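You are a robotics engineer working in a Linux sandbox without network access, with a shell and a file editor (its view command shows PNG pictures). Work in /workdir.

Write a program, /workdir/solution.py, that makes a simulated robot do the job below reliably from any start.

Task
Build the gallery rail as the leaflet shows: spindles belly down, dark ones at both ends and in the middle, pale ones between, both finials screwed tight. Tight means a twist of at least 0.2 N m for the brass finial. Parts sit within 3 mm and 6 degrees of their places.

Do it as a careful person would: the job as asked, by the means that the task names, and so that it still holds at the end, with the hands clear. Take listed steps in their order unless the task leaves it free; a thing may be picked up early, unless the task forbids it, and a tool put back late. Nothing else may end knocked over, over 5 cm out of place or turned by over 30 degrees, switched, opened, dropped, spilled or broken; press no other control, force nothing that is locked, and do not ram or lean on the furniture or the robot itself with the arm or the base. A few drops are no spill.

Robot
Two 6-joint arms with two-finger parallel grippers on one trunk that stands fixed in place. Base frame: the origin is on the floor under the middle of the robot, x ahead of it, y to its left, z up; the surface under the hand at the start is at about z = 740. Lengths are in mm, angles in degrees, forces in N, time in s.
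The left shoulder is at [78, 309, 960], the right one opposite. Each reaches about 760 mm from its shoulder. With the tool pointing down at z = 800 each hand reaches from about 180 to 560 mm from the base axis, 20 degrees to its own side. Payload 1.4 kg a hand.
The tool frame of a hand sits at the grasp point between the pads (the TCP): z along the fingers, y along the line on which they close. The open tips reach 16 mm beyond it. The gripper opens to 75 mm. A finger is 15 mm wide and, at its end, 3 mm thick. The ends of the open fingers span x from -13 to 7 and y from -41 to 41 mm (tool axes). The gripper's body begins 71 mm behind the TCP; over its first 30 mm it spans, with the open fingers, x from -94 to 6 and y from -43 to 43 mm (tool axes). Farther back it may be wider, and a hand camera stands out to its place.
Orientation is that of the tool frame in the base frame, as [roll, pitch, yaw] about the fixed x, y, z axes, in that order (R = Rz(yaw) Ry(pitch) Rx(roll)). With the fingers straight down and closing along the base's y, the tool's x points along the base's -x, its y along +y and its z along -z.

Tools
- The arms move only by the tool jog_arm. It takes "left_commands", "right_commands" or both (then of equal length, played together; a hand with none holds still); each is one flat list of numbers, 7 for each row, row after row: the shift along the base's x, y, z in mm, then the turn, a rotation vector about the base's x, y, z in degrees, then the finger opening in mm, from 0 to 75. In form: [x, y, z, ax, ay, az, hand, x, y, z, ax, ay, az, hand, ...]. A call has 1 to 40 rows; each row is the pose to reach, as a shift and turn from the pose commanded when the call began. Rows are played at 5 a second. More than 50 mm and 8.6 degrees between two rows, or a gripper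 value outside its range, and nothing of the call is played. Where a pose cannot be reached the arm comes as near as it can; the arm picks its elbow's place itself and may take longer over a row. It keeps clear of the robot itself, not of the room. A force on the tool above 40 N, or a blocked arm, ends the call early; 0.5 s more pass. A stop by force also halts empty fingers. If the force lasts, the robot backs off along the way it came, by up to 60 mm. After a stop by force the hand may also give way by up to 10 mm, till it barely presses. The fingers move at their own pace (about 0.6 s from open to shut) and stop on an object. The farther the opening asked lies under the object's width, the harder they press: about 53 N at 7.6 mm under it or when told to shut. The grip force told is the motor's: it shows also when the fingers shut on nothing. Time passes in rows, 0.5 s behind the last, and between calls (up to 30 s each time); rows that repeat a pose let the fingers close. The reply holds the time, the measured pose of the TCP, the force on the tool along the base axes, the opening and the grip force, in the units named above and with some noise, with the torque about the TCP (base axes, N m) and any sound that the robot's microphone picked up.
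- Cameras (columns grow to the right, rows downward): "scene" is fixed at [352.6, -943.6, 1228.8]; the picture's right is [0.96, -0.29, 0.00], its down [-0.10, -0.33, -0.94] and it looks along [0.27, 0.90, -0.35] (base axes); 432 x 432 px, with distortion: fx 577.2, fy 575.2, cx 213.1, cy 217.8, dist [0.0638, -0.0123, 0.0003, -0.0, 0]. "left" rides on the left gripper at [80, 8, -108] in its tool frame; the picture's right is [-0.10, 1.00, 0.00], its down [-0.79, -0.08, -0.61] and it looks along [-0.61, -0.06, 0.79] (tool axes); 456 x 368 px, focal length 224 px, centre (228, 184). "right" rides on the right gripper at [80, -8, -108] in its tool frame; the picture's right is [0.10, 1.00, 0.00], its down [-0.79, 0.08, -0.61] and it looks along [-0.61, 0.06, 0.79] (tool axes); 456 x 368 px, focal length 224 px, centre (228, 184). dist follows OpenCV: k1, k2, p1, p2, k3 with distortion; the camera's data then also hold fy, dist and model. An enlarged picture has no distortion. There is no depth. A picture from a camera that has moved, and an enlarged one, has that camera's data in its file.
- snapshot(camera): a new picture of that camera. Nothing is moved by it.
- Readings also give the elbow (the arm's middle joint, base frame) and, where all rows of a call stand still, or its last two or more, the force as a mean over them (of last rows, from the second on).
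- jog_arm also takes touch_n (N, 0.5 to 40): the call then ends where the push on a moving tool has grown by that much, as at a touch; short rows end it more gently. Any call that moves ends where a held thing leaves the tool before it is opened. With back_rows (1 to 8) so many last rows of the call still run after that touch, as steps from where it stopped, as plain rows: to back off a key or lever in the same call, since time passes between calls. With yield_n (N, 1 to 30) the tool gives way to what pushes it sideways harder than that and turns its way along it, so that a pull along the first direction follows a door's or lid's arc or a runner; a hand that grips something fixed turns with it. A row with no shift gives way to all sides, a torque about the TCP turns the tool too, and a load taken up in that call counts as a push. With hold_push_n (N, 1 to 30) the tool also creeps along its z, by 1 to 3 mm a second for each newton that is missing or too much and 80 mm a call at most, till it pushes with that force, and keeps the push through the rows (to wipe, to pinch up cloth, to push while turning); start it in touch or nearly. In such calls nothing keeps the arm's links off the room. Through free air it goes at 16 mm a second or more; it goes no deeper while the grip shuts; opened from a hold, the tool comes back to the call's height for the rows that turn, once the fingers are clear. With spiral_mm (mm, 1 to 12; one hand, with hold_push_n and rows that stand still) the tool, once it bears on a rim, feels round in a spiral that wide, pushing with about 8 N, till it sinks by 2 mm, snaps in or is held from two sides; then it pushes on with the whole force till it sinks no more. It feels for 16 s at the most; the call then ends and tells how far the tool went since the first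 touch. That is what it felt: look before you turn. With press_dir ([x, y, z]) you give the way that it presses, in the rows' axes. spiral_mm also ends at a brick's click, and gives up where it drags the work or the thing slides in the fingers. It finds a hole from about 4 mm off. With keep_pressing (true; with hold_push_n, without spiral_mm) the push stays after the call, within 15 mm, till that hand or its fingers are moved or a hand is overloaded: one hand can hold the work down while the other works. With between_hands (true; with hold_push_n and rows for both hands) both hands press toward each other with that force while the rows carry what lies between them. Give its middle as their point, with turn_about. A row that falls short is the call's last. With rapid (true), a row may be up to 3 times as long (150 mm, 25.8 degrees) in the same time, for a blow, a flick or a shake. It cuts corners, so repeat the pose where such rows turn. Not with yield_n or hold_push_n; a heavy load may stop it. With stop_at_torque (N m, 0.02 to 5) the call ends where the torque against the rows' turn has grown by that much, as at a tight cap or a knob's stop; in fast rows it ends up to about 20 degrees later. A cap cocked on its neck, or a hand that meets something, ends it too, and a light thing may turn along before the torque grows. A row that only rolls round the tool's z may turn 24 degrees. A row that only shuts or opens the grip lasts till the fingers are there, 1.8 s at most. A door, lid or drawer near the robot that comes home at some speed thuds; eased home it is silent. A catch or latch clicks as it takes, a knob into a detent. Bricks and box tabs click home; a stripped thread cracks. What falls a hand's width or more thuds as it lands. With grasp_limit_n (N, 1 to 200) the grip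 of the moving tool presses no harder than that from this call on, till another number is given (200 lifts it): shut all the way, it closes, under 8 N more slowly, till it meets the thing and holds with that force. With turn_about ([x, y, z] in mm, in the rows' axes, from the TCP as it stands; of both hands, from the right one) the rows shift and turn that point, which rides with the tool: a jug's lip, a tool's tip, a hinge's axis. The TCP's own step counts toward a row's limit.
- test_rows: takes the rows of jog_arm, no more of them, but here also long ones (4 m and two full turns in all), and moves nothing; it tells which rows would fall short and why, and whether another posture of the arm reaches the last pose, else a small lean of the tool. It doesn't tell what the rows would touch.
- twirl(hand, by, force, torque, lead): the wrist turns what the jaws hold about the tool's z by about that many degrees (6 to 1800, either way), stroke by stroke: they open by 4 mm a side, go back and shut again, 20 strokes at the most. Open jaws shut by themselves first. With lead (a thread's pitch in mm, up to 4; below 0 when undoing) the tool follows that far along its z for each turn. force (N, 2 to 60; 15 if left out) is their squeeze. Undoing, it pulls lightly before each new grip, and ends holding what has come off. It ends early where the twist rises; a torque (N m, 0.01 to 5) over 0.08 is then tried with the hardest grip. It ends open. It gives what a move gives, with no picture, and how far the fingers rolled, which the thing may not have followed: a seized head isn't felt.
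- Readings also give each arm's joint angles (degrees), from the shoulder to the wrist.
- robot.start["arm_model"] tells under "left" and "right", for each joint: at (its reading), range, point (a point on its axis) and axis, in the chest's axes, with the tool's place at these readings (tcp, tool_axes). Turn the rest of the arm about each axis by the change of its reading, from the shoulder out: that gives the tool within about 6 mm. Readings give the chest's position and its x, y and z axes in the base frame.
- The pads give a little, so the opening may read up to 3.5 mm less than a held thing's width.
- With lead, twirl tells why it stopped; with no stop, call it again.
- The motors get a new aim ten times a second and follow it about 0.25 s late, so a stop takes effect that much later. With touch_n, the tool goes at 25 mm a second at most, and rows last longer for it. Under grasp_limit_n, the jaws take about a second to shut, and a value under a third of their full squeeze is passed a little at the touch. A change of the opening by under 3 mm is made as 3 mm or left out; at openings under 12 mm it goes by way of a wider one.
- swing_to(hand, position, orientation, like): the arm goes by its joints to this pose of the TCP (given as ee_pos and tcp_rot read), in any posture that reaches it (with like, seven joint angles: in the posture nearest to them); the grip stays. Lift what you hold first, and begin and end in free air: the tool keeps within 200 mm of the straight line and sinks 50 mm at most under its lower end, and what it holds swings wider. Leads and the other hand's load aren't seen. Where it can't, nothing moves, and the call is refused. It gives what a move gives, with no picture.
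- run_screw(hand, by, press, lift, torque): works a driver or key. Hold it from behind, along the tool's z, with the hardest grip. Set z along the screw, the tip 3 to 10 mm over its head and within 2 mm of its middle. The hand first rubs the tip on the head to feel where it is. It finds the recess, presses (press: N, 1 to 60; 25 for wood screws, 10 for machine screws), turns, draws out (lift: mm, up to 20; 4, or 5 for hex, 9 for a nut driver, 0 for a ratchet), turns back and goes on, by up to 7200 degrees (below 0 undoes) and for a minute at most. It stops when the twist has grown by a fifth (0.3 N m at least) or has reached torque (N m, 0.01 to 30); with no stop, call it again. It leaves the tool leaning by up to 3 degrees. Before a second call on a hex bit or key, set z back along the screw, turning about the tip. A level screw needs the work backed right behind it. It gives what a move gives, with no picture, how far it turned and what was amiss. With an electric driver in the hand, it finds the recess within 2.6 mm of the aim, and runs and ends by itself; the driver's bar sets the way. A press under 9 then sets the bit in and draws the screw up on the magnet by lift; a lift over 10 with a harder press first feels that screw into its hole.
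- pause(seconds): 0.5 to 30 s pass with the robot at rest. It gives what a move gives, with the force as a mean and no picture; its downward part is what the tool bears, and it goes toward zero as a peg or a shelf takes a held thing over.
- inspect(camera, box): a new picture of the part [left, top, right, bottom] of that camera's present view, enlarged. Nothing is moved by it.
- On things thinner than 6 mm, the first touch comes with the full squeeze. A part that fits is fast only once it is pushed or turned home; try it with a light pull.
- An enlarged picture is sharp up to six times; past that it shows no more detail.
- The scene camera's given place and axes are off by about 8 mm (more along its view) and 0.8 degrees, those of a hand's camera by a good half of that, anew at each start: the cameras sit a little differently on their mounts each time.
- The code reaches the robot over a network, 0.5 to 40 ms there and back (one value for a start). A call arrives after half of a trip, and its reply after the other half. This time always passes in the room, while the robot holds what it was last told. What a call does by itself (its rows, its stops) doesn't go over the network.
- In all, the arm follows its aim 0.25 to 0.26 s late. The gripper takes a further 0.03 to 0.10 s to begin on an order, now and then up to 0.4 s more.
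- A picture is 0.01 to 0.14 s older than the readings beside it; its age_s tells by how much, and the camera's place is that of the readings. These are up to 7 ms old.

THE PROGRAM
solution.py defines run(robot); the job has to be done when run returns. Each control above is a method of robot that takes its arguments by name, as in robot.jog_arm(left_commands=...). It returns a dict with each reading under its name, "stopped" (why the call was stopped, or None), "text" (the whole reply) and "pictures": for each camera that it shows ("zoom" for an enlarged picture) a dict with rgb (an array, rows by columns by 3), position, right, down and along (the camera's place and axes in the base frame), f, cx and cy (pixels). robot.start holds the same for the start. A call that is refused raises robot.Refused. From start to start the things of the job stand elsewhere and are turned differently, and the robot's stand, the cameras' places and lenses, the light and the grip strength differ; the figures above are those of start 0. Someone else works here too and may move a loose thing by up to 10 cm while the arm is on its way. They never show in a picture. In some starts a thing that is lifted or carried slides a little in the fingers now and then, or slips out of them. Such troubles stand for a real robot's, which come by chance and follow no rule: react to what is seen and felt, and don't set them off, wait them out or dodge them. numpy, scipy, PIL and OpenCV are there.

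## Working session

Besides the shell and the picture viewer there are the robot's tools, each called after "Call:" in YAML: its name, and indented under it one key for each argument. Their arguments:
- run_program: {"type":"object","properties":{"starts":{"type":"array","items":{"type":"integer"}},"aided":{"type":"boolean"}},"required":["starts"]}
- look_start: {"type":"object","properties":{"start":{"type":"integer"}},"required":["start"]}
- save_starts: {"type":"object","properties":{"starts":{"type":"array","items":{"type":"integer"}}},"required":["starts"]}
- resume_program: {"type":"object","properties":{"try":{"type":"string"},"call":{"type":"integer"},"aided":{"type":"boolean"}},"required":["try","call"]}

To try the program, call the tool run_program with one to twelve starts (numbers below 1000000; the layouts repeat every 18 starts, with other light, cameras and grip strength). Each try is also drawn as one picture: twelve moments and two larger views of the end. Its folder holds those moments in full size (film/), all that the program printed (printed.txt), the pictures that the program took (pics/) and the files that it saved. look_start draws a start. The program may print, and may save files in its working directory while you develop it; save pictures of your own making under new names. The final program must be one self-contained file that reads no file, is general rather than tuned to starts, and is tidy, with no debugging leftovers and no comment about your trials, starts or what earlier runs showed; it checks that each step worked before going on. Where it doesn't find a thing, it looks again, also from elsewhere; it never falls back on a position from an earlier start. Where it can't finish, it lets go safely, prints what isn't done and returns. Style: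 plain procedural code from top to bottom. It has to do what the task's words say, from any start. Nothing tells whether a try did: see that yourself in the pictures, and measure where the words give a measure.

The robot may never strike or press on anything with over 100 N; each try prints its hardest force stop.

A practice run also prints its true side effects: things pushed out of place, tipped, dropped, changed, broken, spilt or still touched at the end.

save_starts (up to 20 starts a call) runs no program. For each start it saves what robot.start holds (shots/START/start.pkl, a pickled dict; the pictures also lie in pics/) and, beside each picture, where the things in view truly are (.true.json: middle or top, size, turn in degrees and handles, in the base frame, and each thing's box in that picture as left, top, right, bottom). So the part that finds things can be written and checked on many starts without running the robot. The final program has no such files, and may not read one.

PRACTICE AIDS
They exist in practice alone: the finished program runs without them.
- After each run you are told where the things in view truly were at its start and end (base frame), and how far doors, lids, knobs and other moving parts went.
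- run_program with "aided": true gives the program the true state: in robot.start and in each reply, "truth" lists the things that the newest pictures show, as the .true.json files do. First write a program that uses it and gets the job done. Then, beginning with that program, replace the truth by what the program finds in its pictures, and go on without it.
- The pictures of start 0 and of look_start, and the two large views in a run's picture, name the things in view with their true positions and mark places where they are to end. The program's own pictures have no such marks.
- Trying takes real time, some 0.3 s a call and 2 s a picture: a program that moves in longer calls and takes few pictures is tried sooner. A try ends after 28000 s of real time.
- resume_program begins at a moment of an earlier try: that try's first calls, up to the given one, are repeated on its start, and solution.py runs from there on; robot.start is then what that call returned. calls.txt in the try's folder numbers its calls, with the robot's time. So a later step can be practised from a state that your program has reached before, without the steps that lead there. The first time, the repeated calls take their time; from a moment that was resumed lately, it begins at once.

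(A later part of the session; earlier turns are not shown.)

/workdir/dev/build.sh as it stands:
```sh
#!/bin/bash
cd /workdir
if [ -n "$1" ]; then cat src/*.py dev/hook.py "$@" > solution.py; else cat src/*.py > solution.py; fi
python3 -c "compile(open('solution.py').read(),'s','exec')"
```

Call:
run_program:
  starts: [92,93,94,68,88,61]

```text
start 92: the program ran to its end; ended at 1911 s after 1534 calls; force stops 0; side effects: gallery finial1 was dropped, not set down; gallery finial0 was dropped, not set down; picture: runs/057_start92/film.png
truly, at the start (base frame, mm): bottom rail middle [541.0, -82.0, 798.0], turned -89.0 degrees; top rail middle [440.0, -79.0, 747.0], turned -93.0 degrees; end post middle [621.0, 86.0, 775.0], turned 100.0 degrees; end post middle [736.0, -357.0, 775.0], turned 25.0 degrees; dark spindle middle [450.0, 231.0, 797.0], turned -88.0 degrees; pale spindle middle [494.0, 233.0, 797.0], turned -88.0 degrees; pale spindle middle [513.0, -399.0, 797.0], turned -98.0 degrees; dark spindle middle [470.0, -393.0, 797.0], turned -98.0 degrees; dark spindle middle [538.0, 235.0, 797.0], turned -88.0 degrees; pale spindle middle [426.0, -387.0, 797.0], turned -98.0 degrees; pale spindle middle [582.0, 237.0, 797.0], turned -88.0 degrees; dark spindle middle [557.0, -405.0, 797.0], turned -98.0 degrees; brass finial middle [362.0, 245.0, 757.0], turned -58.0 degrees; brass finial middle [355.0, -424.0, 753.0], turned 70.0 degrees; spindle block middle [516.0, 234.0, 751.0], turned -88.0 degrees; spindle block middle [491.0, -396.0, 751.0], turned -98.0 degrees
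truly, at the end (base frame, mm): bottom rail middle [433.0, -63.0, 798.0], turned -90.0 degrees; top rail middle [433.0, -64.0, 837.0], turned -90.0 degrees; end post middle [433.0, 151.0, 795.0], turned 97.0 degrees; end post middle [432.0, -278.0, 795.0], turned 39.0 degrees; dark spindle middle [434.0, 104.0, 795.0], turned -102.0 degrees; pale spindle middle [434.0, 56.0, 795.0], turned -101.0 degrees; pale spindle middle [433.0, -135.0, 795.0], turned -57.0 degrees; dark spindle middle [432.0, -231.0, 795.0], turned -76.0 degrees; dark spindle middle [433.0, -40.0, 795.0], turned -131.0 degrees; pale spindle middle [432.0, -183.0, 795.0], turned -71.0 degrees; pale spindle middle [433.0, 8.0, 795.0], turned -132.0 degrees; dark spindle middle [433.0, -88.0, 795.0], turned -53.0 degrees; brass finial middle [434.0, 152.0, 861.0], turned -180.0 degrees; brass finial middle [431.0, -278.0, 861.0], turned 7.0 degrees; spindle block middle [489.0, -396.0, 751.0], turned -98.0 degrees; spindle block middle [515.0, 235.0, 751.0], turned -88.0 degrees
Looking again: a finial slipped out of the left hand.
Looking again: a finial slipped out of the left hand.
Looking again: a finial slipped out of the left hand.
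Looking again: a finial slipped out of the right hand.
The gallery rail is built, and both finials are tight.

start 93: the program ran to its end; ended at 1913 s after 1526 calls; force stops 0; side effects: gallery finial1 was dropped, not set down; gallery finial0 was dropped, not set down; picture: runs/057_start93/film.png
truly, at the start (base frame, mm): bottom rail middle [563.0, -80.0, 798.0], turned -92.0 degrees; top rail middle [461.0, -74.0, 747.0], turned -91.0 degrees; end post middle [347.0, 120.0, 775.0], turned 148.0 degrees; end post middle [628.0, -301.0, 775.0], turned -129.0 degrees; dark spindle middle [466.0, 235.0, 797.0], turned -92.0 degrees; pale spindle middle [510.0, 234.0, 797.0], turned -92.0 degrees; pale spindle middle [507.0, -417.0, 797.0], turned -105.0 degrees; dark spindle middle [464.0, -406.0, 797.0], turned -105.0 degrees; dark spindle middle [554.0, 232.0, 797.0], turned -92.0 degrees; pale spindle middle [422.0, -395.0, 797.0], turned -105.0 degrees; pale spindle middle [598.0, 231.0, 797.0], turned -92.0 degrees; dark spindle middle [549.0, -429.0, 797.0], turned -105.0 degrees; brass finial middle [580.0, 343.0, 757.0], turned -111.0 degrees; brass finial middle [405.0, -521.0, 757.0], turned -111.0 degrees; spindle block middle [486.0, -412.0, 751.0], turned -105.0 degrees; spindle block middle [532.0, 233.0, 751.0], turned -92.0 degrees
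truly, at the end (base frame, mm): bottom rail middle [432.0, -64.0, 798.0], turned -90.0 degrees; top rail middle [432.0, -65.0, 837.0], turned -90.0 degrees; end post middle [433.0, 151.0, 795.0], turned 163.0 degrees; end post middle [431.0, -280.0, 795.0], turned -109.0 degrees; dark spindle middle [432.0, 103.0, 795.0], turned -107.0 degrees; pale spindle middle [432.0, 55.0, 795.0], turned -107.0 degrees; pale spindle middle [431.0, -136.0, 795.0], turned -60.0 degrees; dark spindle middle [432.0, -232.0, 795.0], turned -76.0 degrees; dark spindle middle [432.0, -41.0, 795.0], turned -141.0 degrees; pale spindle middle [432.0, -184.0, 795.0], turned -75.0 degrees; pale spindle middle [432.0, 7.0, 795.0], turned -123.0 degrees; dark spindle middle [432.0, -88.0, 795.0], turned -54.0 degrees; brass finial middle [432.0, 151.0, 861.0], turned 93.0 degrees; brass finial middle [431.0, -279.0, 861.0], turned -157.0 degrees; spindle block middle [482.0, -411.0, 751.0], turned -105.0 degrees; spindle block middle [530.0, 233.0, 751.0], turned -92.0 degrees
Looking again: a finial slipped out of the left hand.
Looking again: a finial slipped out of the left hand.
Looking again: a finial slipped out of the left hand.
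Looking again: a finial slipped out of the right hand.
The gallery rail is built, and both finials are tight.

start 94: the program ran to its end; ended at 1883 s after 1477 calls; force stops 0; side effects: gallery finial0 was dropped, not set down; gallery finial1 was dropped, not set down; picture: runs/057_start94/film.png
truly, at the start (base frame, mm): bottom rail middle [541.0, -85.0, 798.0], turned -82.0 degrees; top rail middle [412.0, -76.0, 747.0], turned -82.0 degrees; end post middle [561.0, 291.0, 775.0], turned 78.0 degrees; end post middle [341.0, -504.0, 775.0], turned -78.0 degrees; dark spindle middle [509.0, 199.0, 797.0], turned -86.0 degrees; pale spindle middle [552.0, 203.0, 797.0], turned -86.0 degrees; pale spindle middle [555.0, -402.0, 797.0], turned -91.0 degrees; dark spindle middle [511.0, -401.0, 797.0], turned -91.0 degrees; dark spindle middle [596.0, 206.0, 797.0], turned -86.0 degrees; pale spindle middle [467.0, -401.0, 797.0], turned -91.0 degrees; pale spindle middle [640.0, 209.0, 797.0], turned -86.0 degrees; dark spindle middle [599.0, -402.0, 797.0], turned -91.0 degrees; brass finial middle [478.0, 341.0, 757.0], turned -91.0 degrees; brass finial middle [511.0, -472.0, 757.0], turned -116.0 degrees; spindle block middle [574.0, 204.0, 751.0], turned -86.0 degrees; spindle block middle [533.0, -401.0, 751.0], turned -91.0 degrees
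truly, at the end (base frame, mm): bottom rail middle [450.0, -105.0, 798.0], turned -90.0 degrees; top rail middle [449.0, -106.0, 837.0], turned -90.0 degrees; end post middle [448.0, 110.0, 795.0], turned 37.0 degrees; end post middle [449.0, -320.0, 795.0], turned -25.0 degrees; dark spindle middle [449.0, 62.0, 795.0], turned -101.0 degrees; pale spindle middle [449.0, 14.0, 795.0], turned -116.0 degrees; pale spindle middle [450.0, -177.0, 795.0], turned -60.0 degrees; dark spindle middle [450.0, -272.0, 795.0], turned -76.0 degrees; dark spindle middle [450.0, -81.0, 795.0], turned -117.0 degrees; pale spindle middle [450.0, -225.0, 795.0], turned -61.0 degrees; pale spindle middle [449.0, -34.0, 795.0], turned -132.0 degrees; dark spindle middle [450.0, -129.0, 795.0], turned -46.0 degrees; brass finial middle [449.0, 110.0, 861.0], turned -39.0 degrees; brass finial middle [450.0, -320.0, 861.0], turned 164.0 degrees; spindle block middle [531.0, -402.0, 751.0], turned -91.0 degrees; spindle block middle [571.0, 204.0, 751.0], turned -86.0 degrees
Looking again: a finial slipped out of the left hand.
Looking again: a finial slipped out of the left hand.
Looking again: a finial slipped out of the left hand.
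Looking again: a finial slipped out of the right hand.
The gallery rail is built, and both finials are tight.

start 68: the program ran to its end; ended at 2298 s after 1776 calls; force stops 0; side effects: gallery finial1 was dropped, not set down; gallery finial0 was dropped, not set down; picture: runs/057_start68/film.png
truly, at the start (base frame, mm): bottom rail middle [567.0, -82.0, 798.0], turned -88.0 degrees; top rail middle [429.0, -81.0, 747.0], turned -85.0 degrees; end post middle [500.0, 103.0, 775.0], turned 178.0 degrees; end post middle [267.0, -395.0, 775.0], turned -167.0 degrees; dark spindle middle [440.0, 205.0, 797.0], turned -92.0 degrees; pale spindle middle [590.0, -388.0, 797.0], turned -87.0 degrees; dark spindle middle [546.0, -390.0, 797.0], turned -87.0 degrees; pale spindle middle [502.0, -392.0, 797.0], turned -87.0 degrees; pale spindle middle [572.0, 201.0, 797.0], turned -92.0 degrees; dark spindle middle [634.0, -386.0, 797.0], turned -87.0 degrees; brass finial middle [400.0, 311.0, 753.0], turned 95.0 degrees; brass finial middle [581.0, -525.0, 757.0], turned -52.0 degrees; spindle block middle [506.0, 203.0, 751.0], turned -92.0 degrees
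truly, at the end (base frame, mm): bottom rail middle [429.0, -105.0, 798.0], turned -91.0 degrees; top rail middle [429.0, -106.0, 837.0], turned -91.0 degrees; end post middle [432.0, 110.0, 795.0], turned 175.0 degrees; end post middle [427.0, -320.0, 795.0], turned -115.0 degrees; dark spindle middle [431.0, 62.0, 795.0], turned -107.0 degrees; pale spindle middle [430.0, 14.0, 795.0], turned -122.0 degrees; pale spindle middle [429.0, -177.0, 795.0], turned -58.0 degrees; dark spindle middle [428.0, -273.0, 795.0], turned -74.0 degrees; dark spindle middle [429.0, -81.0, 795.0], turned -122.0 degrees; pale spindle middle [428.0, -225.0, 795.0], turned -58.0 degrees; pale spindle middle [430.0, -34.0, 795.0], turned -122.0 degrees; dark spindle middle [429.0, -129.0, 795.0], turned -59.0 degrees; brass finial middle [431.0, 110.0, 861.0], turned 178.0 degrees; brass finial middle [427.0, -320.0, 861.0], turned 173.0 degrees; spindle block middle [564.0, -389.0, 751.0], turned -87.0 degrees; spindle block middle [503.0, 203.0, 751.0], turned -91.0 degrees
Looking again: a finial slipped out of the left hand.
Looking again: a finial slipped out of the left hand.
Looking again: a finial slipped out of the left hand.
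Looking again: a finial isn't where it was.
Looking again: a finial isn't where it was.
Looking again: a finial slipped out of the right hand.
The gallery rail is built, and both finials are tight.

start 88: the program ran to its end; ended at 1899 s after 1525 calls; force stops 0; side effects: gallery finial1 was dropped, not set down; gallery finial0 was dropped, not set down; picture: runs/057_start88/film.png
truly, at the start (base frame, mm): bottom rail middle [570.0, -35.0, 798.0], turned 96.0 degrees; top rail middle [402.0, -31.0, 747.0], turned -92.0 degrees; end post middle [668.0, 71.0, 775.0], turned 106.0 degrees; end post middle [710.0, -394.0, 775.0], turned 21.0 degrees; dark spindle middle [443.0, 258.0, 797.0], turned -82.0 degrees; pale spindle middle [487.0, 264.0, 797.0], turned -82.0 degrees; pale spindle middle [488.0, -367.0, 797.0], turned -80.0 degrees; dark spindle middle [445.0, -375.0, 797.0], turned -80.0 degrees; dark spindle middle [530.0, 270.0, 797.0], turned -82.0 degrees; pale spindle middle [401.0, -383.0, 797.0], turned -80.0 degrees; pale spindle middle [574.0, 276.0, 797.0], turned -82.0 degrees; dark spindle middle [531.0, -359.0, 797.0], turned -80.0 degrees; brass finial middle [458.0, 371.0, 757.0], turned -69.0 degrees; brass finial middle [395.0, -464.0, 753.0], turned -75.0 degrees; spindle block middle [508.0, 267.0, 751.0], turned -82.0 degrees; spindle block middle [466.0, -371.0, 751.0], turned -80.0 degrees
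truly, at the end (base frame, mm): bottom rail middle [425.0, -47.0, 798.0], turned 89.0 degrees; top rail middle [425.0, -47.0, 837.0], turned -91.0 degrees; end post middle [429.0, 168.0, 795.0], turned 105.0 degrees; end post middle [422.0, -263.0, 795.0], turned 26.0 degrees; dark spindle middle [428.0, 120.0, 795.0], turned -105.0 degrees; pale spindle middle [427.0, 72.0, 795.0], turned -101.0 degrees; pale spindle middle [424.0, -119.0, 795.0], turned -33.0 degrees; dark spindle middle [423.0, -214.0, 795.0], turned -57.0 degrees; dark spindle middle [426.0, -23.0, 795.0], turned -116.0 degrees; pale spindle middle [423.0, -167.0, 795.0], turned -57.0 degrees; pale spindle middle [427.0, 25.0, 795.0], turned -125.0 degrees; dark spindle middle [425.0, -71.0, 795.0], turned -34.0 degrees; brass finial middle [429.0, 168.0, 861.0], turned 143.0 degrees; brass finial middle [422.0, -262.0, 861.0], turned -2.0 degrees; spindle block middle [465.0, -371.0, 751.0], turned -80.0 degrees; spindle block middle [504.0, 267.0, 751.0], turned -82.0 degrees
Looking again: a finial slipped out of the left hand.
Looking again: a finial slipped out of the left hand.
Looking again: a finial slipped out of the left hand.
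Looking again: a finial slipped out of the right hand.
The gallery rail is built, and both finials are tight.

start 61: the program ran to its end; ended at 2316 s after 1891 calls; force stops 0; side effects: gallery finial0 was dropped, not set down; picture: runs/057_start61/film.png
truly, at the start (base frame, mm): bottom rail middle [599.0, -46.0, 798.0], turned -96.0 degrees; top rail middle [435.0, -55.0, 747.0], turned -89.0 degrees; end post middle [505.0, 189.0, 775.0], turned -50.0 degrees; end post middle [365.0, -156.0, 775.0], turned 176.0 degrees; dark spindle middle [522.0, 255.0, 797.0], turned -85.0 degrees; pale spindle middle [566.0, 259.0, 797.0], turned -85.0 degrees; pale spindle middle [581.0, -352.0, 797.0], turned -96.0 degrees; dark spindle middle [538.0, -347.0, 797.0], turned -96.0 degrees; dark spindle middle [609.0, 263.0, 797.0], turned -85.0 degrees; pale spindle middle [494.0, -343.0, 797.0], turned -96.0 degrees; pale spindle middle [653.0, 267.0, 797.0], turned -85.0 degrees; dark spindle middle [625.0, -357.0, 797.0], turned -96.0 degrees; brass finial middle [499.0, 374.0, 757.0], turned -56.0 degrees; brass finial middle [507.0, -430.0, 757.0], turned -89.0 degrees; spindle block middle [588.0, 261.0, 751.0], turned -85.0 degrees; spindle block middle [560.0, -350.0, 751.0], turned -96.0 degrees
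truly, at the end (base frame, mm): bottom rail middle [414.0, -33.0, 798.0], turned -89.0 degrees; top rail middle [414.0, -34.0, 837.0], turned -89.0 degrees; end post middle [411.0, 181.0, 795.0], turned -47.0 degrees; end post middle [415.0, -249.0, 795.0], turned 170.0 degrees; dark spindle middle [412.0, 134.0, 795.0], turned -111.0 degrees; pale spindle middle [412.0, 86.0, 795.0], turned -115.0 degrees; pale spindle middle [414.0, -105.0, 795.0], turned -81.0 degrees; dark spindle middle [415.0, -201.0, 795.0], turned -78.0 degrees; dark spindle middle [414.0, -10.0, 795.0], turned -134.0 degrees; pale spindle middle [415.0, -153.0, 795.0], turned -92.0 degrees; pale spindle middle [413.0, 38.0, 795.0], turned -100.0 degrees; dark spindle middle [414.0, -57.0, 795.0], turned -65.0 degrees; brass finial middle [411.0, 182.0, 861.0], turned 180.0 degrees; brass finial middle [414.0, -262.0, 862.0], turned -90.0 degrees; spindle block middle [558.0, -350.0, 751.0], turned -96.0 degrees
Looking again: a finial slipped out of the left hand.
Looking again: a finial slipped out of the left hand.
Looking again: a finial slipped out of the left hand.
Looking again: a finial slipped out of the right hand.
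Looking again: a finial is missing.
Looking again: a finial is missing.
Looking again: a finial is missing.
Looking again: a finial is missing.
Looking again: a finial is missing.
Looking again: a finial is missing.
Looking again: a finial is missing.
Looking again: a finial is missing.
Looking again: a finial is missing.
Looking again: a finial is missing.
Looking again: a finial is missing.
Looking again: a finial is missing.
Not done: 1 finial(s) not set.
```

```bash
cd /workdir; dev/build.sh; cp -r src src_bak_058; tail -25 solution.py; grep -c "dev hooks\|pickle" solution.py; md5sum solution.py
```

```text
def run(robot):
    job = begin(robot)
    for attempt in range(16):
        try:
            if attempt:
                free_hands(job)
            if job["things"]:
                look_round(job, ELSEWHERE[(attempt - 1) % 3])
            else:
                take_stock(job)
            build(job)
            break
        except (Trouble, robot.Refused) as trouble:
            print(f"Looking again: {trouble}.")
    try:
        free_hands(job)
        if job["carried"]:
            put_away(job)
        park(job, HANDS)
    except (Trouble, robot.Refused) as trouble:
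        print(f"The hands aren't clear: {trouble}.")
    undone = left_undone(job)
    print("Not done: " + ", ".join(undone) + "." if undone else "The gallery rail is built, and both finials are tight.")
0
d856dbd551a5dc4cc9829faade86dc44  solution.py
```

Call:
run_program:
  starts: [1803,2707,3609,4511,5412,6313,7216,8100,9001,9902,10804,11705]

```text
start 1803: the program ran to its end; ended at 1921 s after 1309 calls; force stops 0; side effects: none; picture: runs/058_start1803/film.png
truly, at the start (base frame, mm): bottom rail middle [563.0, -80.0, 798.0], turned -92.0 degrees; top rail middle [461.0, -74.0, 747.0], turned -91.0 degrees; end post middle [347.0, 120.0, 775.0], turned 148.0 degrees; end post middle [628.0, -301.0, 775.0], turned -129.0 degrees; dark spindle middle [466.0, 235.0, 797.0], turned -92.0 degrees; pale spindle middle [510.0, 234.0, 797.0], turned -92.0 degrees; pale spindle middle [507.0, -417.0, 797.0], turned -105.0 degrees; dark spindle middle [464.0, -406.0, 797.0], turned -105.0 degrees; dark spindle middle [554.0, 232.0, 797.0], turned -92.0 degrees; pale spindle middle [422.0, -395.0, 797.0], turned -105.0 degrees; pale spindle middle [598.0, 231.0, 797.0], turned -92.0 degrees; dark spindle middle [549.0, -429.0, 797.0], turned -105.0 degrees; brass finial middle [580.0, 343.0, 757.0], turned -111.0 degrees; brass finial middle [405.0, -521.0, 757.0], turned -111.0 degrees; spindle block middle [486.0, -412.0, 751.0], turned -105.0 degrees; spindle block middle [532.0, 233.0, 751.0], turned -92.0 degrees
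truly, at the end (base frame, mm): bottom rail middle [437.0, -63.0, 798.0], turned -89.0 degrees; top rail middle [437.0, -64.0, 837.0], turned -89.0 degrees; end post middle [435.0, 151.0, 795.0], turned 158.0 degrees; end post middle [439.0, -278.0, 795.0], turned -129.0 degrees; dark spindle middle [435.0, 104.0, 795.0], turned -99.0 degrees; pale spindle middle [435.0, 56.0, 795.0], turned -100.0 degrees; pale spindle middle [437.0, -135.0, 795.0], turned -57.0 degrees; dark spindle middle [438.0, -231.0, 795.0], turned -75.0 degrees; dark spindle middle [436.0, -40.0, 795.0], turned -138.0 degrees; pale spindle middle [438.0, -183.0, 795.0], turned -76.0 degrees; pale spindle middle [436.0, 8.0, 795.0], turned -122.0 degrees; dark spindle middle [437.0, -87.0, 795.0], turned -61.0 degrees; brass finial middle [434.0, 152.0, 861.0], turned 76.0 degrees; brass finial middle [439.0, -278.0, 861.0], turned 88.0 degrees; spindle block middle [484.0, -411.0, 751.0], turned -105.0 degrees; spindle block middle [530.0, 233.0, 751.0], turned -92.0 degrees
Looking again: a finial isn't where it was.
The gallery rail is built, and both finials are tight.

start 2707: the program ran to its end; ended at 1941 s after 1344 calls; force stops 0; side effects: none; picture: runs/058_start2707/film.png
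truly, at the start (base frame, mm): bottom rail middle [599.0, -46.0, 798.0], turned -96.0 degrees; top rail middle [435.0, -55.0, 747.0], turned -89.0 degrees; end post middle [505.0, 189.0, 775.0], turned -50.0 degrees; end post middle [365.0, -156.0, 775.0], turned 176.0 degrees; dark spindle middle [522.0, 255.0, 797.0], turned -85.0 degrees; pale spindle middle [566.0, 259.0, 797.0], turned -85.0 degrees; pale spindle middle [581.0, -352.0, 797.0], turned -96.0 degrees; dark spindle middle [538.0, -347.0, 797.0], turned -96.0 degrees; dark spindle middle [609.0, 263.0, 797.0], turned -85.0 degrees; pale spindle middle [494.0, -343.0, 797.0], turned -96.0 degrees; pale spindle middle [653.0, 267.0, 797.0], turned -85.0 degrees; dark spindle middle [625.0, -357.0, 797.0], turned -96.0 degrees; brass finial middle [499.0, 374.0, 757.0], turned -56.0 degrees; brass finial middle [507.0, -430.0, 757.0], turned -89.0 degrees; spindle block middle [588.0, 261.0, 751.0], turned -85.0 degrees; spindle block middle [560.0, -350.0, 751.0], turned -96.0 degrees
truly, at the end (base frame, mm): bottom rail middle [420.0, -26.0, 798.0], turned -90.0 degrees; top rail middle [420.0, -27.0, 837.0], turned -90.0 degrees; end post middle [421.0, 189.0, 795.0], turned -38.0 degrees; end post middle [419.0, -241.0, 795.0], turned 158.0 degrees; pale spindle middle [420.0, -98.0, 795.0], turned -70.0 degrees; dark spindle middle [419.0, -194.0, 795.0], turned -83.0 degrees; dark spindle middle [420.0, -3.0, 795.0], turned -127.0 degrees; pale spindle middle [420.0, -146.0, 795.0], turned -85.0 degrees; dark spindle middle [420.0, -50.0, 795.0], turned -70.0 degrees; brass finial middle [421.0, 189.0, 861.0], turned 122.0 degrees; brass finial middle [419.0, -241.0, 861.0], turned 123.0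 degrees; spindle block middle [557.0, -350.0, 751.0], turned -96.0 degrees
Looking again: a post slipped out of the left hand.
The gallery rail is built, and both finials are tight.

start 3609: the program ran to its end; ended at 1747 s after 1194 calls; force stops 0; side effects: none; picture: runs/058_start3609/film.png
truly, at the start (base frame, mm): bottom rail middle [591.0, -51.0, 798.0], turned -97.0 degrees; top rail middle [444.0, -3.0, 747.0], turned -82.0 degrees; end post middle [548.0, 352.0, 775.0], turned -149.0 degrees; end post middle [422.0, -321.0, 775.0], turned -66.0 degrees; dark spindle middle [388.0, 288.0, 797.0], turned -90.0 degrees; pale spindle middle [432.0, 288.0, 797.0], turned -90.0 degrees; pale spindle middle [557.0, -383.0, 797.0], turned -91.0 degrees; dark spindle middle [513.0, -382.0, 797.0], turned -91.0 degrees; dark spindle middle [476.0, 287.0, 797.0], turned -90.0 degrees; pale spindle middle [469.0, -381.0, 797.0], turned -91.0 degrees; pale spindle middle [520.0, 287.0, 797.0], turned -90.0 degrees; dark spindle middle [601.0, -384.0, 797.0], turned -91.0 degrees; brass finial middle [364.0, 346.0, 757.0], turned -92.0 degrees; brass finial middle [371.0, -456.0, 757.0], turned -123.0 degrees; spindle block middle [454.0, 287.0, 751.0], turned -90.0 degrees; spindle block middle [535.0, -382.0, 751.0], turned -91.0 degrees
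truly, at the end (base frame, mm): bottom rail middle [438.0, -3.0, 798.0], turned -92.0 degrees; top rail middle [438.0, -4.0, 837.0], turned -92.0 degrees; end post middle [446.0, 211.0, 795.0], turned -174.0 degrees; end post middle [430.0, -218.0, 795.0], turned -53.0 degrees; dark spindle middle [444.0, 164.0, 795.0], turned -106.0 degrees; pale spindle middle [442.0, 116.0, 795.0], turned -122.0 degrees; pale spindle middle [435.0, -75.0, 795.0], turned -48.0 degrees; dark spindle middle [432.0, -170.0, 795.0], turned -63.0 degrees; dark spindle middle [439.0, 21.0, 795.0], turned -122.0 degrees; pale spindle middle [433.0, -123.0, 795.0], turned -50.0 degrees; pale spindle middle [441.0, 68.0, 795.0], turned -122.0 degrees; dark spindle middle [437.0, -27.0, 795.0], turned -49.0 degrees; brass finial middle [446.0, 212.0, 861.0], turned 50.0 degrees; brass finial middle [430.0, -218.0, 861.0], turned 117.0 degrees; spindle block middle [452.0, 287.0, 751.0], turned -90.0 degrees; spindle block middle [531.0, -382.0, 751.0], turned -91.0 degrees
The gallery rail is built, and both finials are tight.

start 4511: the program ran to its end; ended at 1858 s after 1246 calls; force stops 0; side effects: none; picture: runs/058_start4511/film.png
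truly, at the start (base frame, mm): bottom rail middle [538.0, 24.0, 798.0], turned -86.0 degrees; top rail middle [402.0, 0.0, 747.0], turned -97.0 degrees; end post middle [286.0, 433.0, 775.0], turned -43.0 degrees; dark spindle middle [464.0, 310.0, 797.0], turned -90.0 degrees; pale spindle middle [508.0, 310.0, 797.0], turned -90.0 degrees; pale spindle middle [519.0, -297.0, 797.0], turned -95.0 degrees; dark spindle middle [475.0, -293.0, 797.0], turned -95.0 degrees; dark spindle middle [552.0, 310.0, 797.0], turned -90.0 degrees; pale spindle middle [431.0, -288.0, 797.0], turned -95.0 degrees; pale spindle middle [596.0, 310.0, 797.0], turned -90.0 degrees; dark spindle middle [562.0, -301.0, 797.0], turned -95.0 degrees; brass finial middle [498.0, 423.0, 753.0], turned 69.0 degrees; brass finial middle [567.0, -410.0, 753.0], turned 152.0 degrees; spindle block middle [530.0, 310.0, 751.0], turned -90.0 degrees; spindle block middle [497.0, -295.0, 751.0], turned -95.0 degrees
truly, at the end (base frame, mm): bottom rail middle [427.0, 3.0, 798.0], turned -90.0 degrees; top rail middle [427.0, 2.0, 837.0], turned -90.0 degrees; end post middle [427.0, 218.0, 795.0], turned -103.0 degrees; end post middle [428.0, -212.0, 795.0], turned 57.0 degrees; dark spindle middle [427.0, 170.0, 795.0], turned -105.0 degrees; pale spindle middle [427.0, 122.0, 795.0], turned -120.0 degrees; pale spindle middle [428.0, -69.0, 795.0], turned -66.0 degrees; dark spindle middle [428.0, -165.0, 795.0], turned -85.0 degrees; dark spindle middle [428.0, 27.0, 795.0], turned -120.0 degrees; pale spindle middle [428.0, -117.0, 795.0], turned -66.0 degrees; pale spindle middle [427.0, 74.0, 795.0], turned -121.0 degrees; brass finial middle [427.0, 218.0, 861.0], turned 2.0 degrees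; brass finial middle [428.0, -212.0, 861.0], turned 0.0 degrees; spindle block middle [495.0, -294.0, 751.0], turned -95.0 degrees; spindle block middle [528.0, 310.0, 751.0], turned -90.0 degrees
The gallery rail is built, and both finials are tight.

start 5412: the program ran to its end; ended at 1688 s after 1154 calls; force stops 0; side effects: none; picture: runs/058_start5412/film.png
truly, at the start (base frame, mm): bottom rail middle [550.0, 41.0, 798.0], turned -103.0 degrees; top rail middle [414.0, 46.0, 747.0], turned -96.0 degrees; end post middle [684.0, 492.0, 775.0], turned 108.0 degrees; end post middle [585.0, -269.0, 775.0], turned -6.0 degrees; dark spindle middle [445.0, 361.0, 797.0], turned -83.0 degrees; pale spindle middle [489.0, 367.0, 797.0], turned -83.0 degrees; pale spindle middle [479.0, -248.0, 797.0], turned -84.0 degrees; dark spindle middle [435.0, -253.0, 797.0], turned -84.0 degrees; dark spindle middle [532.0, 373.0, 797.0], turned -83.0 degrees; pale spindle middle [391.0, -258.0, 797.0], turned -84.0 degrees; pale spindle middle [576.0, 378.0, 797.0], turned -83.0 degrees; dark spindle middle [522.0, -243.0, 797.0], turned -84.0 degrees; brass finial middle [485.0, 486.0, 757.0], turned -98.0 degrees; brass finial middle [597.0, -371.0, 757.0], turned -121.0 degrees; spindle block middle [511.0, 370.0, 751.0], turned -83.0 degrees; spindle block middle [457.0, -250.0, 751.0], turned -84.0 degrees
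truly, at the end (base frame, mm): bottom rail middle [438.0, 59.0, 798.0], turned -91.0 degrees; top rail middle [438.0, 59.0, 837.0], turned -91.0 degrees; end post middle [441.0, 275.0, 795.0], turned 90.0 degrees; end post middle [436.0, -156.0, 795.0], turned -8.0 degrees; dark spindle middle [440.0, 226.0, 795.0], turned -114.0 degrees; pale spindle middle [440.0, 179.0, 795.0], turned -115.0 degrees; dark spindle middle [436.0, -108.0, 795.0], turned -54.0 degrees; dark spindle middle [439.0, 83.0, 795.0], turned -125.0 degrees; pale spindle middle [437.0, -60.0, 795.0], turned -54.0 degrees; pale spindle middle [439.0, 131.0, 795.0], turned -123.0 degrees; brass finial middle [441.0, 274.0, 861.0], turned 95.0 degrees; brass finial middle [436.0, -156.0, 861.0], turned 94.0 degrees; spindle block middle [507.0, 370.0, 751.0], turned -83.0 degrees; spindle block middle [454.0, -251.0, 751.0], turned -84.0 degrees
The gallery rail is built, and both finials are tight.

start 6313: the program did not end by itself; ended at 97 s after 91 calls; force stops 0; side effects: none; picture: runs/058_start6313/film.png
truly, at the start (base frame, mm): bottom rail middle [556.0, -9.0, 798.0], turned -83.0 degrees; top rail middle [430.0, -68.0, 747.0], turned -92.0 degrees; end post middle [547.0, 436.0, 775.0], turned -161.0 degrees; end post middle [301.0, -78.0, 775.0], turned -9.0 degrees; dark spindle middle [429.0, 330.0, 797.0], turned -102.0 degrees; pale spindle middle [472.0, 321.0, 797.0], turned -102.0 degrees; pale spindle middle [616.0, -295.0, 797.0], turned -93.0 degrees; dark spindle middle [572.0, -292.0, 797.0], turned -93.0 degrees; dark spindle middle [515.0, 311.0, 797.0], turned -102.0 degrees; pale spindle middle [528.0, -290.0, 797.0], turned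 -93.0 degrees; pale spindle middle [558.0, 302.0, 797.0], turned -102.0 degrees; dark spindle middle [660.0, -298.0, 797.0], turned -93.0 degrees; brass finial middle [351.0, 298.0, 753.0], turned -47.0 degrees; brass finial middle [487.0, -404.0, 757.0], turned -66.0 degrees; spindle block middle [494.0, 316.0, 751.0], turned -102.0 degrees
truly, at the end (base frame, mm): bottom rail middle [556.0, -9.0, 798.0], turned -83.0 degrees; top rail middle [430.0, -68.0, 747.0], turned -92.0 degrees; end post middle [547.0, 436.0, 775.0], turned -161.0 degrees; end post middle [301.0, -78.0, 775.0], turned -9.0 degrees; dark spindle middle [429.0, 330.0, 797.0], turned -102.0 degrees; pale spindle middle [472.0, 321.0, 797.0], turned -102.0 degrees; pale spindle middle [616.0, -295.0, 797.0], turned -93.0 degrees; dark spindle middle [572.0, -292.0, 797.0], turned -93.0 degrees; dark spindle middle [515.0, 311.0, 797.0], turned -102.0 degrees; pale spindle middle [528.0, -290.0, 797.0], turned -93.0 degrees; pale spindle middle [558.0, 302.0, 797.0], turned -102.0 degrees; dark spindle middle [660.0, -298.0, 797.0], turned -93.0 degrees; brass finial middle [351.0, 298.0, 753.0], turned -47.0 degrees; brass finial middle [487.0, -404.0, 757.0], turned -66.0 degrees; spindle block middle [494.0, 316.0, 751.0], turned -102.0 degrees; spindle block middle [594.0, -294.0, 751.0], turned -93.0 degrees

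start 7216: the simulator could not run this start; take another

start 8100: the simulator could not run this start; take another

start 9001: the program ran to its end; ended at 1866 s after 1284 calls; force stops 0; side effects: none; picture: runs/058_start9001/film.png
truly, at the start (base frame, mm): bottom rail middle [528.0, 9.0, 798.0], turned -82.0 degrees; top rail middle [410.0, 25.0, 747.0], turned -95.0 degrees; end post middle [407.0, 294.0, 775.0], turned 152.0 degrees; end post middle [622.0, -198.0, 775.0], turned -121.0 degrees; dark spindle middle [526.0, 349.0, 797.0], turned -94.0 degrees; pale spindle middle [570.0, 346.0, 797.0], turned -94.0 degrees; pale spindle middle [482.0, -292.0, 797.0], turned -89.0 degrees; dark spindle middle [438.0, -293.0, 797.0], turned -89.0 degrees; dark spindle middle [614.0, 343.0, 797.0], turned -94.0 degrees; pale spindle middle [394.0, -294.0, 797.0], turned -89.0 degrees; pale spindle middle [658.0, 340.0, 797.0], turned -94.0 degrees; dark spindle middle [526.0, -292.0, 797.0], turned -89.0 degrees; brass finial middle [444.0, 372.0, 753.0], turned 116.0 degrees; brass finial middle [539.0, -417.0, 753.0], turned 56.0 degrees; spindle block middle [460.0, -293.0, 751.0], turned -89.0 degrees; spindle block middle [592.0, 345.0, 751.0], turned -94.0 degrees
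truly, at the end (base frame, mm): bottom rail middle [432.0, 16.0, 798.0], turned -90.0 degrees; top rail middle [432.0, 16.0, 837.0], turned -89.0 degrees; end post middle [430.0, 231.0, 795.0], turned 145.0 degrees; end post middle [434.0, -199.0, 795.0], turned -121.0 degrees; dark spindle middle [431.0, 183.0, 795.0], turned -109.0 degrees; pale spindle middle [431.0, 135.0, 795.0], turned -125.0 degrees; pale spindle middle [433.0, -56.0, 795.0], turned -58.0 degrees; dark spindle middle [434.0, -151.0, 795.0], turned -75.0 degrees; dark spindle middle [432.0, 40.0, 795.0], turned -125.0 degrees; pale spindle middle [433.0, -104.0, 795.0], turned -57.0 degrees; pale spindle middle [432.0, 88.0, 795.0], turned -125.0 degrees; dark spindle middle [432.0, -8.0, 795.0], turned -57.0 degrees; brass finial middle [431.0, 231.0, 861.0], turned 8.0 degrees; brass finial middle [434.0, -199.0, 861.0], turned 44.0 degrees; spindle block middle [458.0, -293.0, 751.0], turned -89.0 degrees; spindle block middle [590.0, 345.0, 751.0], turned -94.0 degrees
The gallery rail is built, and both finials are tight.

start 9902: the program ran to its end; ended at 1701 s after 1196 calls; force stops 0; side effects: none; picture: runs/058_start9902/film.png
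truly, at the start (base frame, mm): bottom rail middle [541.0, -82.0, 798.0], turned -89.0 degrees; top rail middle [440.0, -79.0, 747.0], turned -93.0 degrees; end post middle [621.0, 86.0, 775.0], turned 100.0 degrees; end post middle [736.0, -357.0, 775.0], turned 25.0 degrees; dark spindle middle [450.0, 231.0, 797.0], turned -88.0 degrees; pale spindle middle [494.0, 233.0, 797.0], turned -88.0 degrees; pale spindle middle [513.0, -399.0, 797.0], turned -98.0 degrees; dark spindle middle [470.0, -393.0, 797.0], turned -98.0 degrees; dark spindle middle [538.0, 235.0, 797.0], turned -88.0 degrees; pale spindle middle [426.0, -387.0, 797.0], turned -98.0 degrees; pale spindle middle [582.0, 237.0, 797.0], turned -88.0 degrees; dark spindle middle [557.0, -405.0, 797.0], turned -98.0 degrees; brass finial middle [362.0, 245.0, 757.0], turned -58.0 degrees; brass finial middle [355.0, -424.0, 753.0], turned 70.0 degrees; spindle block middle [516.0, 234.0, 751.0], turned -88.0 degrees; spindle block middle [491.0, -396.0, 751.0], turned -98.0 degrees
truly, at the end (base frame, mm): bottom rail middle [431.0, -67.0, 798.0], turned -90.0 degrees; top rail middle [431.0, -67.0, 837.0], turned -90.0 degrees; end post middle [431.0, 148.0, 795.0], turned 98.0 degrees; end post middle [431.0, -281.0, 795.0], turned 39.0 degrees; dark spindle middle [431.0, 101.0, 795.0], turned -102.0 degrees; pale spindle middle [431.0, 53.0, 795.0], turned -104.0 degrees; pale spindle middle [431.0, -139.0, 795.0], turned -54.0 degrees; dark spindle middle [431.0, -234.0, 795.0], turned -68.0 degrees; dark spindle middle [431.0, -43.0, 795.0], turned -130.0 degrees; pale spindle middle [431.0, -186.0, 795.0], turned -69.0 degrees; pale spindle middle [431.0, 5.0, 795.0], turned -116.0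 degrees; dark spindle middle [431.0, -91.0, 795.0], turned -54.0 degrees; brass finial middle [431.0, 148.0, 861.0], turned 141.0 degrees; brass finial middle [431.0, -282.0, 861.0], turned 2.0 degrees; spindle block middle [488.0, -396.0, 751.0], turned -98.0 degrees; spindle block middle [513.0, 235.0, 751.0], turned -87.0 degrees
The gallery rail is built, and both finials are tight.

start 10804: the program ran to its end; ended at 1922 s after 1328 calls; force stops 0; side effects: none; picture: runs/058_start10804/film.png
truly, at the start (base frame, mm): bottom rail middle [541.0, -85.0, 798.0], turned -82.0 degrees; top rail middle [412.0, -76.0, 747.0], turned -82.0 degrees; end post middle [561.0, 291.0, 775.0], turned 78.0 degrees; end post middle [341.0, -504.0, 775.0], turned -78.0 degrees; dark spindle middle [509.0, 199.0, 797.0], turned -86.0 degrees; pale spindle middle [552.0, 203.0, 797.0], turned -86.0 degrees; pale spindle middle [555.0, -402.0, 797.0], turned -91.0 degrees; dark spindle middle [511.0, -401.0, 797.0], turned -91.0 degrees; dark spindle middle [596.0, 206.0, 797.0], turned -86.0 degrees; pale spindle middle [467.0, -401.0, 797.0], turned -91.0 degrees; pale spindle middle [640.0, 209.0, 797.0], turned -86.0 degrees; dark spindle middle [599.0, -402.0, 797.0], turned -91.0 degrees; brass finial middle [478.0, 341.0, 757.0], turned -91.0 degrees; brass finial middle [511.0, -472.0, 757.0], turned -116.0 degrees; spindle block middle [574.0, 204.0, 751.0], turned -86.0 degrees; spindle block middle [533.0, -401.0, 751.0], turned -91.0 degrees
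truly, at the end (base frame, mm): bottom rail middle [453.0, -97.0, 798.0], turned -89.0 degrees; top rail middle [453.0, -98.0, 837.0], turned -89.0 degrees; end post middle [450.0, 118.0, 795.0], turned 41.0 degrees; end post middle [456.0, -312.0, 795.0], turned -49.0 degrees; dark spindle middle [451.0, 70.0, 795.0], turned -101.0 degrees; pale spindle middle [452.0, 22.0, 795.0], turned -118.0 degrees; pale spindle middle [454.0, -169.0, 795.0], turned -60.0 degrees; dark spindle middle [455.0, -265.0, 795.0], turned -77.0 degrees; dark spindle middle [453.0, -74.0, 795.0], turned -116.0 degrees; pale spindle middle [455.0, -217.0, 795.0], turned -59.0 degrees; pale spindle middle [452.0, -26.0, 795.0], turned -131.0 degrees; dark spindle middle [454.0, -122.0, 795.0], turned -46.0 degrees; brass finial middle [450.0, 118.0, 861.0], turned 89.0 degrees; brass finial middle [456.0, -312.0, 861.0], turned 139.0 degrees; spindle block middle [530.0, -401.0, 751.0], turned -91.0 degrees; spindle block middle [571.0, 204.0, 751.0], turned -86.0 degrees
Looking again: a finial isn't where it was.
The gallery rail is built, and both finials are tight.

start 11705: the program ran to its end; ended at 2360 s after 1505 calls; force stops 0; side effects: none; picture: runs/058_start11705/film.png
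truly, at the start (base frame, mm): bottom rail middle [636.0, 22.0, 798.0], turned -93.0 degrees; top rail middle [445.0, 35.0, 747.0], turned -83.0 degrees; end post middle [523.0, 159.0, 775.0], turned 108.0 degrees; end post middle [524.0, -44.0, 775.0], turned -75.0 degrees; dark spindle middle [448.0, 346.0, 797.0], turned -98.0 degrees; pale spindle middle [492.0, 341.0, 797.0], turned -98.0 degrees; pale spindle middle [549.0, -269.0, 797.0], turned -89.0 degrees; dark spindle middle [505.0, -270.0, 797.0], turned -89.0 degrees; dark spindle middle [536.0, 335.0, 797.0], turned -98.0 degrees; pale spindle middle [461.0, -272.0, 797.0], turned -89.0 degrees; pale spindle middle [579.0, 329.0, 797.0], turned -98.0 degrees; dark spindle middle [593.0, -268.0, 797.0], turned -89.0 degrees; brass finial middle [442.0, 410.0, 753.0], turned 179.0 degrees; brass finial middle [400.0, -296.0, 757.0], turned -62.0 degrees; spindle block middle [514.0, 338.0, 751.0], turned -98.0 degrees; spindle block middle [527.0, -270.0, 751.0], turned -89.0 degrees
truly, at the end (base frame, mm): bottom rail middle [433.0, 56.0, 798.0], turned -91.0 degrees; top rail middle [433.0, 55.0, 837.0], turned -90.0 degrees; end post middle [435.0, 271.0, 795.0], turned 112.0 degrees; end post middle [431.0, -159.0, 795.0], turned -98.0 degrees; dark spindle middle [434.0, 223.0, 795.0], turned -128.0 degrees; pale spindle middle [434.0, 175.0, 795.0], turned -127.0 degrees; pale spindle middle [432.0, -16.0, 795.0], turned -57.0 degrees; dark spindle middle [432.0, -112.0, 795.0], turned -59.0 degrees; dark spindle middle [433.0, 80.0, 795.0], turned -155.0 degrees; pale spindle middle [432.0, -64.0, 795.0], turned -59.0 degrees; pale spindle middle [434.0, 127.0, 795.0], turned -129.0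 degrees; dark spindle middle [433.0, 32.0, 795.0], turned -59.0 degrees; brass finial middle [435.0, 271.0, 861.0], turned 16.0 degrees; brass finial middle [431.0, -159.0, 861.0], turned 149.0 degrees; spindle block middle [512.0, 338.0, 751.0], turned -98.0 degrees; spindle block middle [524.0, -270.0, 751.0], turned -89.0 degrees
Looking again: a spindle slipped out of the left hand.
Looking again: the left hand missed a spindle.
Looking again: a spindle slipped out of the left hand.
The gallery rail is built, and both finials are tight.
```

```bash
cd /workdir; ls runs | tail -15; cat runs/058_start6313/printed.txt; tail -8 runs/058_start6313/calls.txt; ls runs/058_start6313; wc -l solution.py src/*.py; md5sum solution.py
```

```text
057_start92
057_start93
057_start94
058_start10804
058_start11705
058_start1803
058_start2707
058_start3609
058_start4511
058_start5412
058_start6313
058_start7216
058_start8100
058_start9001
058_start9902
84 86.5 s inspect
85 88.8 s jog_arm
86 88.8 s inspect
87 88.8 s inspect
88 92.8 s jog_arm
89 92.8 s inspect
90 92.8 s inspect
91 96.9 s jog_arm
calls.txt
film
film.png
pics
printed.txt
solution.py
  2330 solution.py
    91 src/00_head.py
   140 src/10_geom.py
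   241 src/20_edges.py
   197 src/30_motion.py
   296 src/40_calib.py
   364 src/50_find.py
   258 src/60_plan.py
   432 src/70_skills.py
   108 src/75_top.py
   101 src/80_screw.py
   102 src/90_main.py
  4660 total
d856dbd551a5dc4cc9829faade86dc44  solution.py
```

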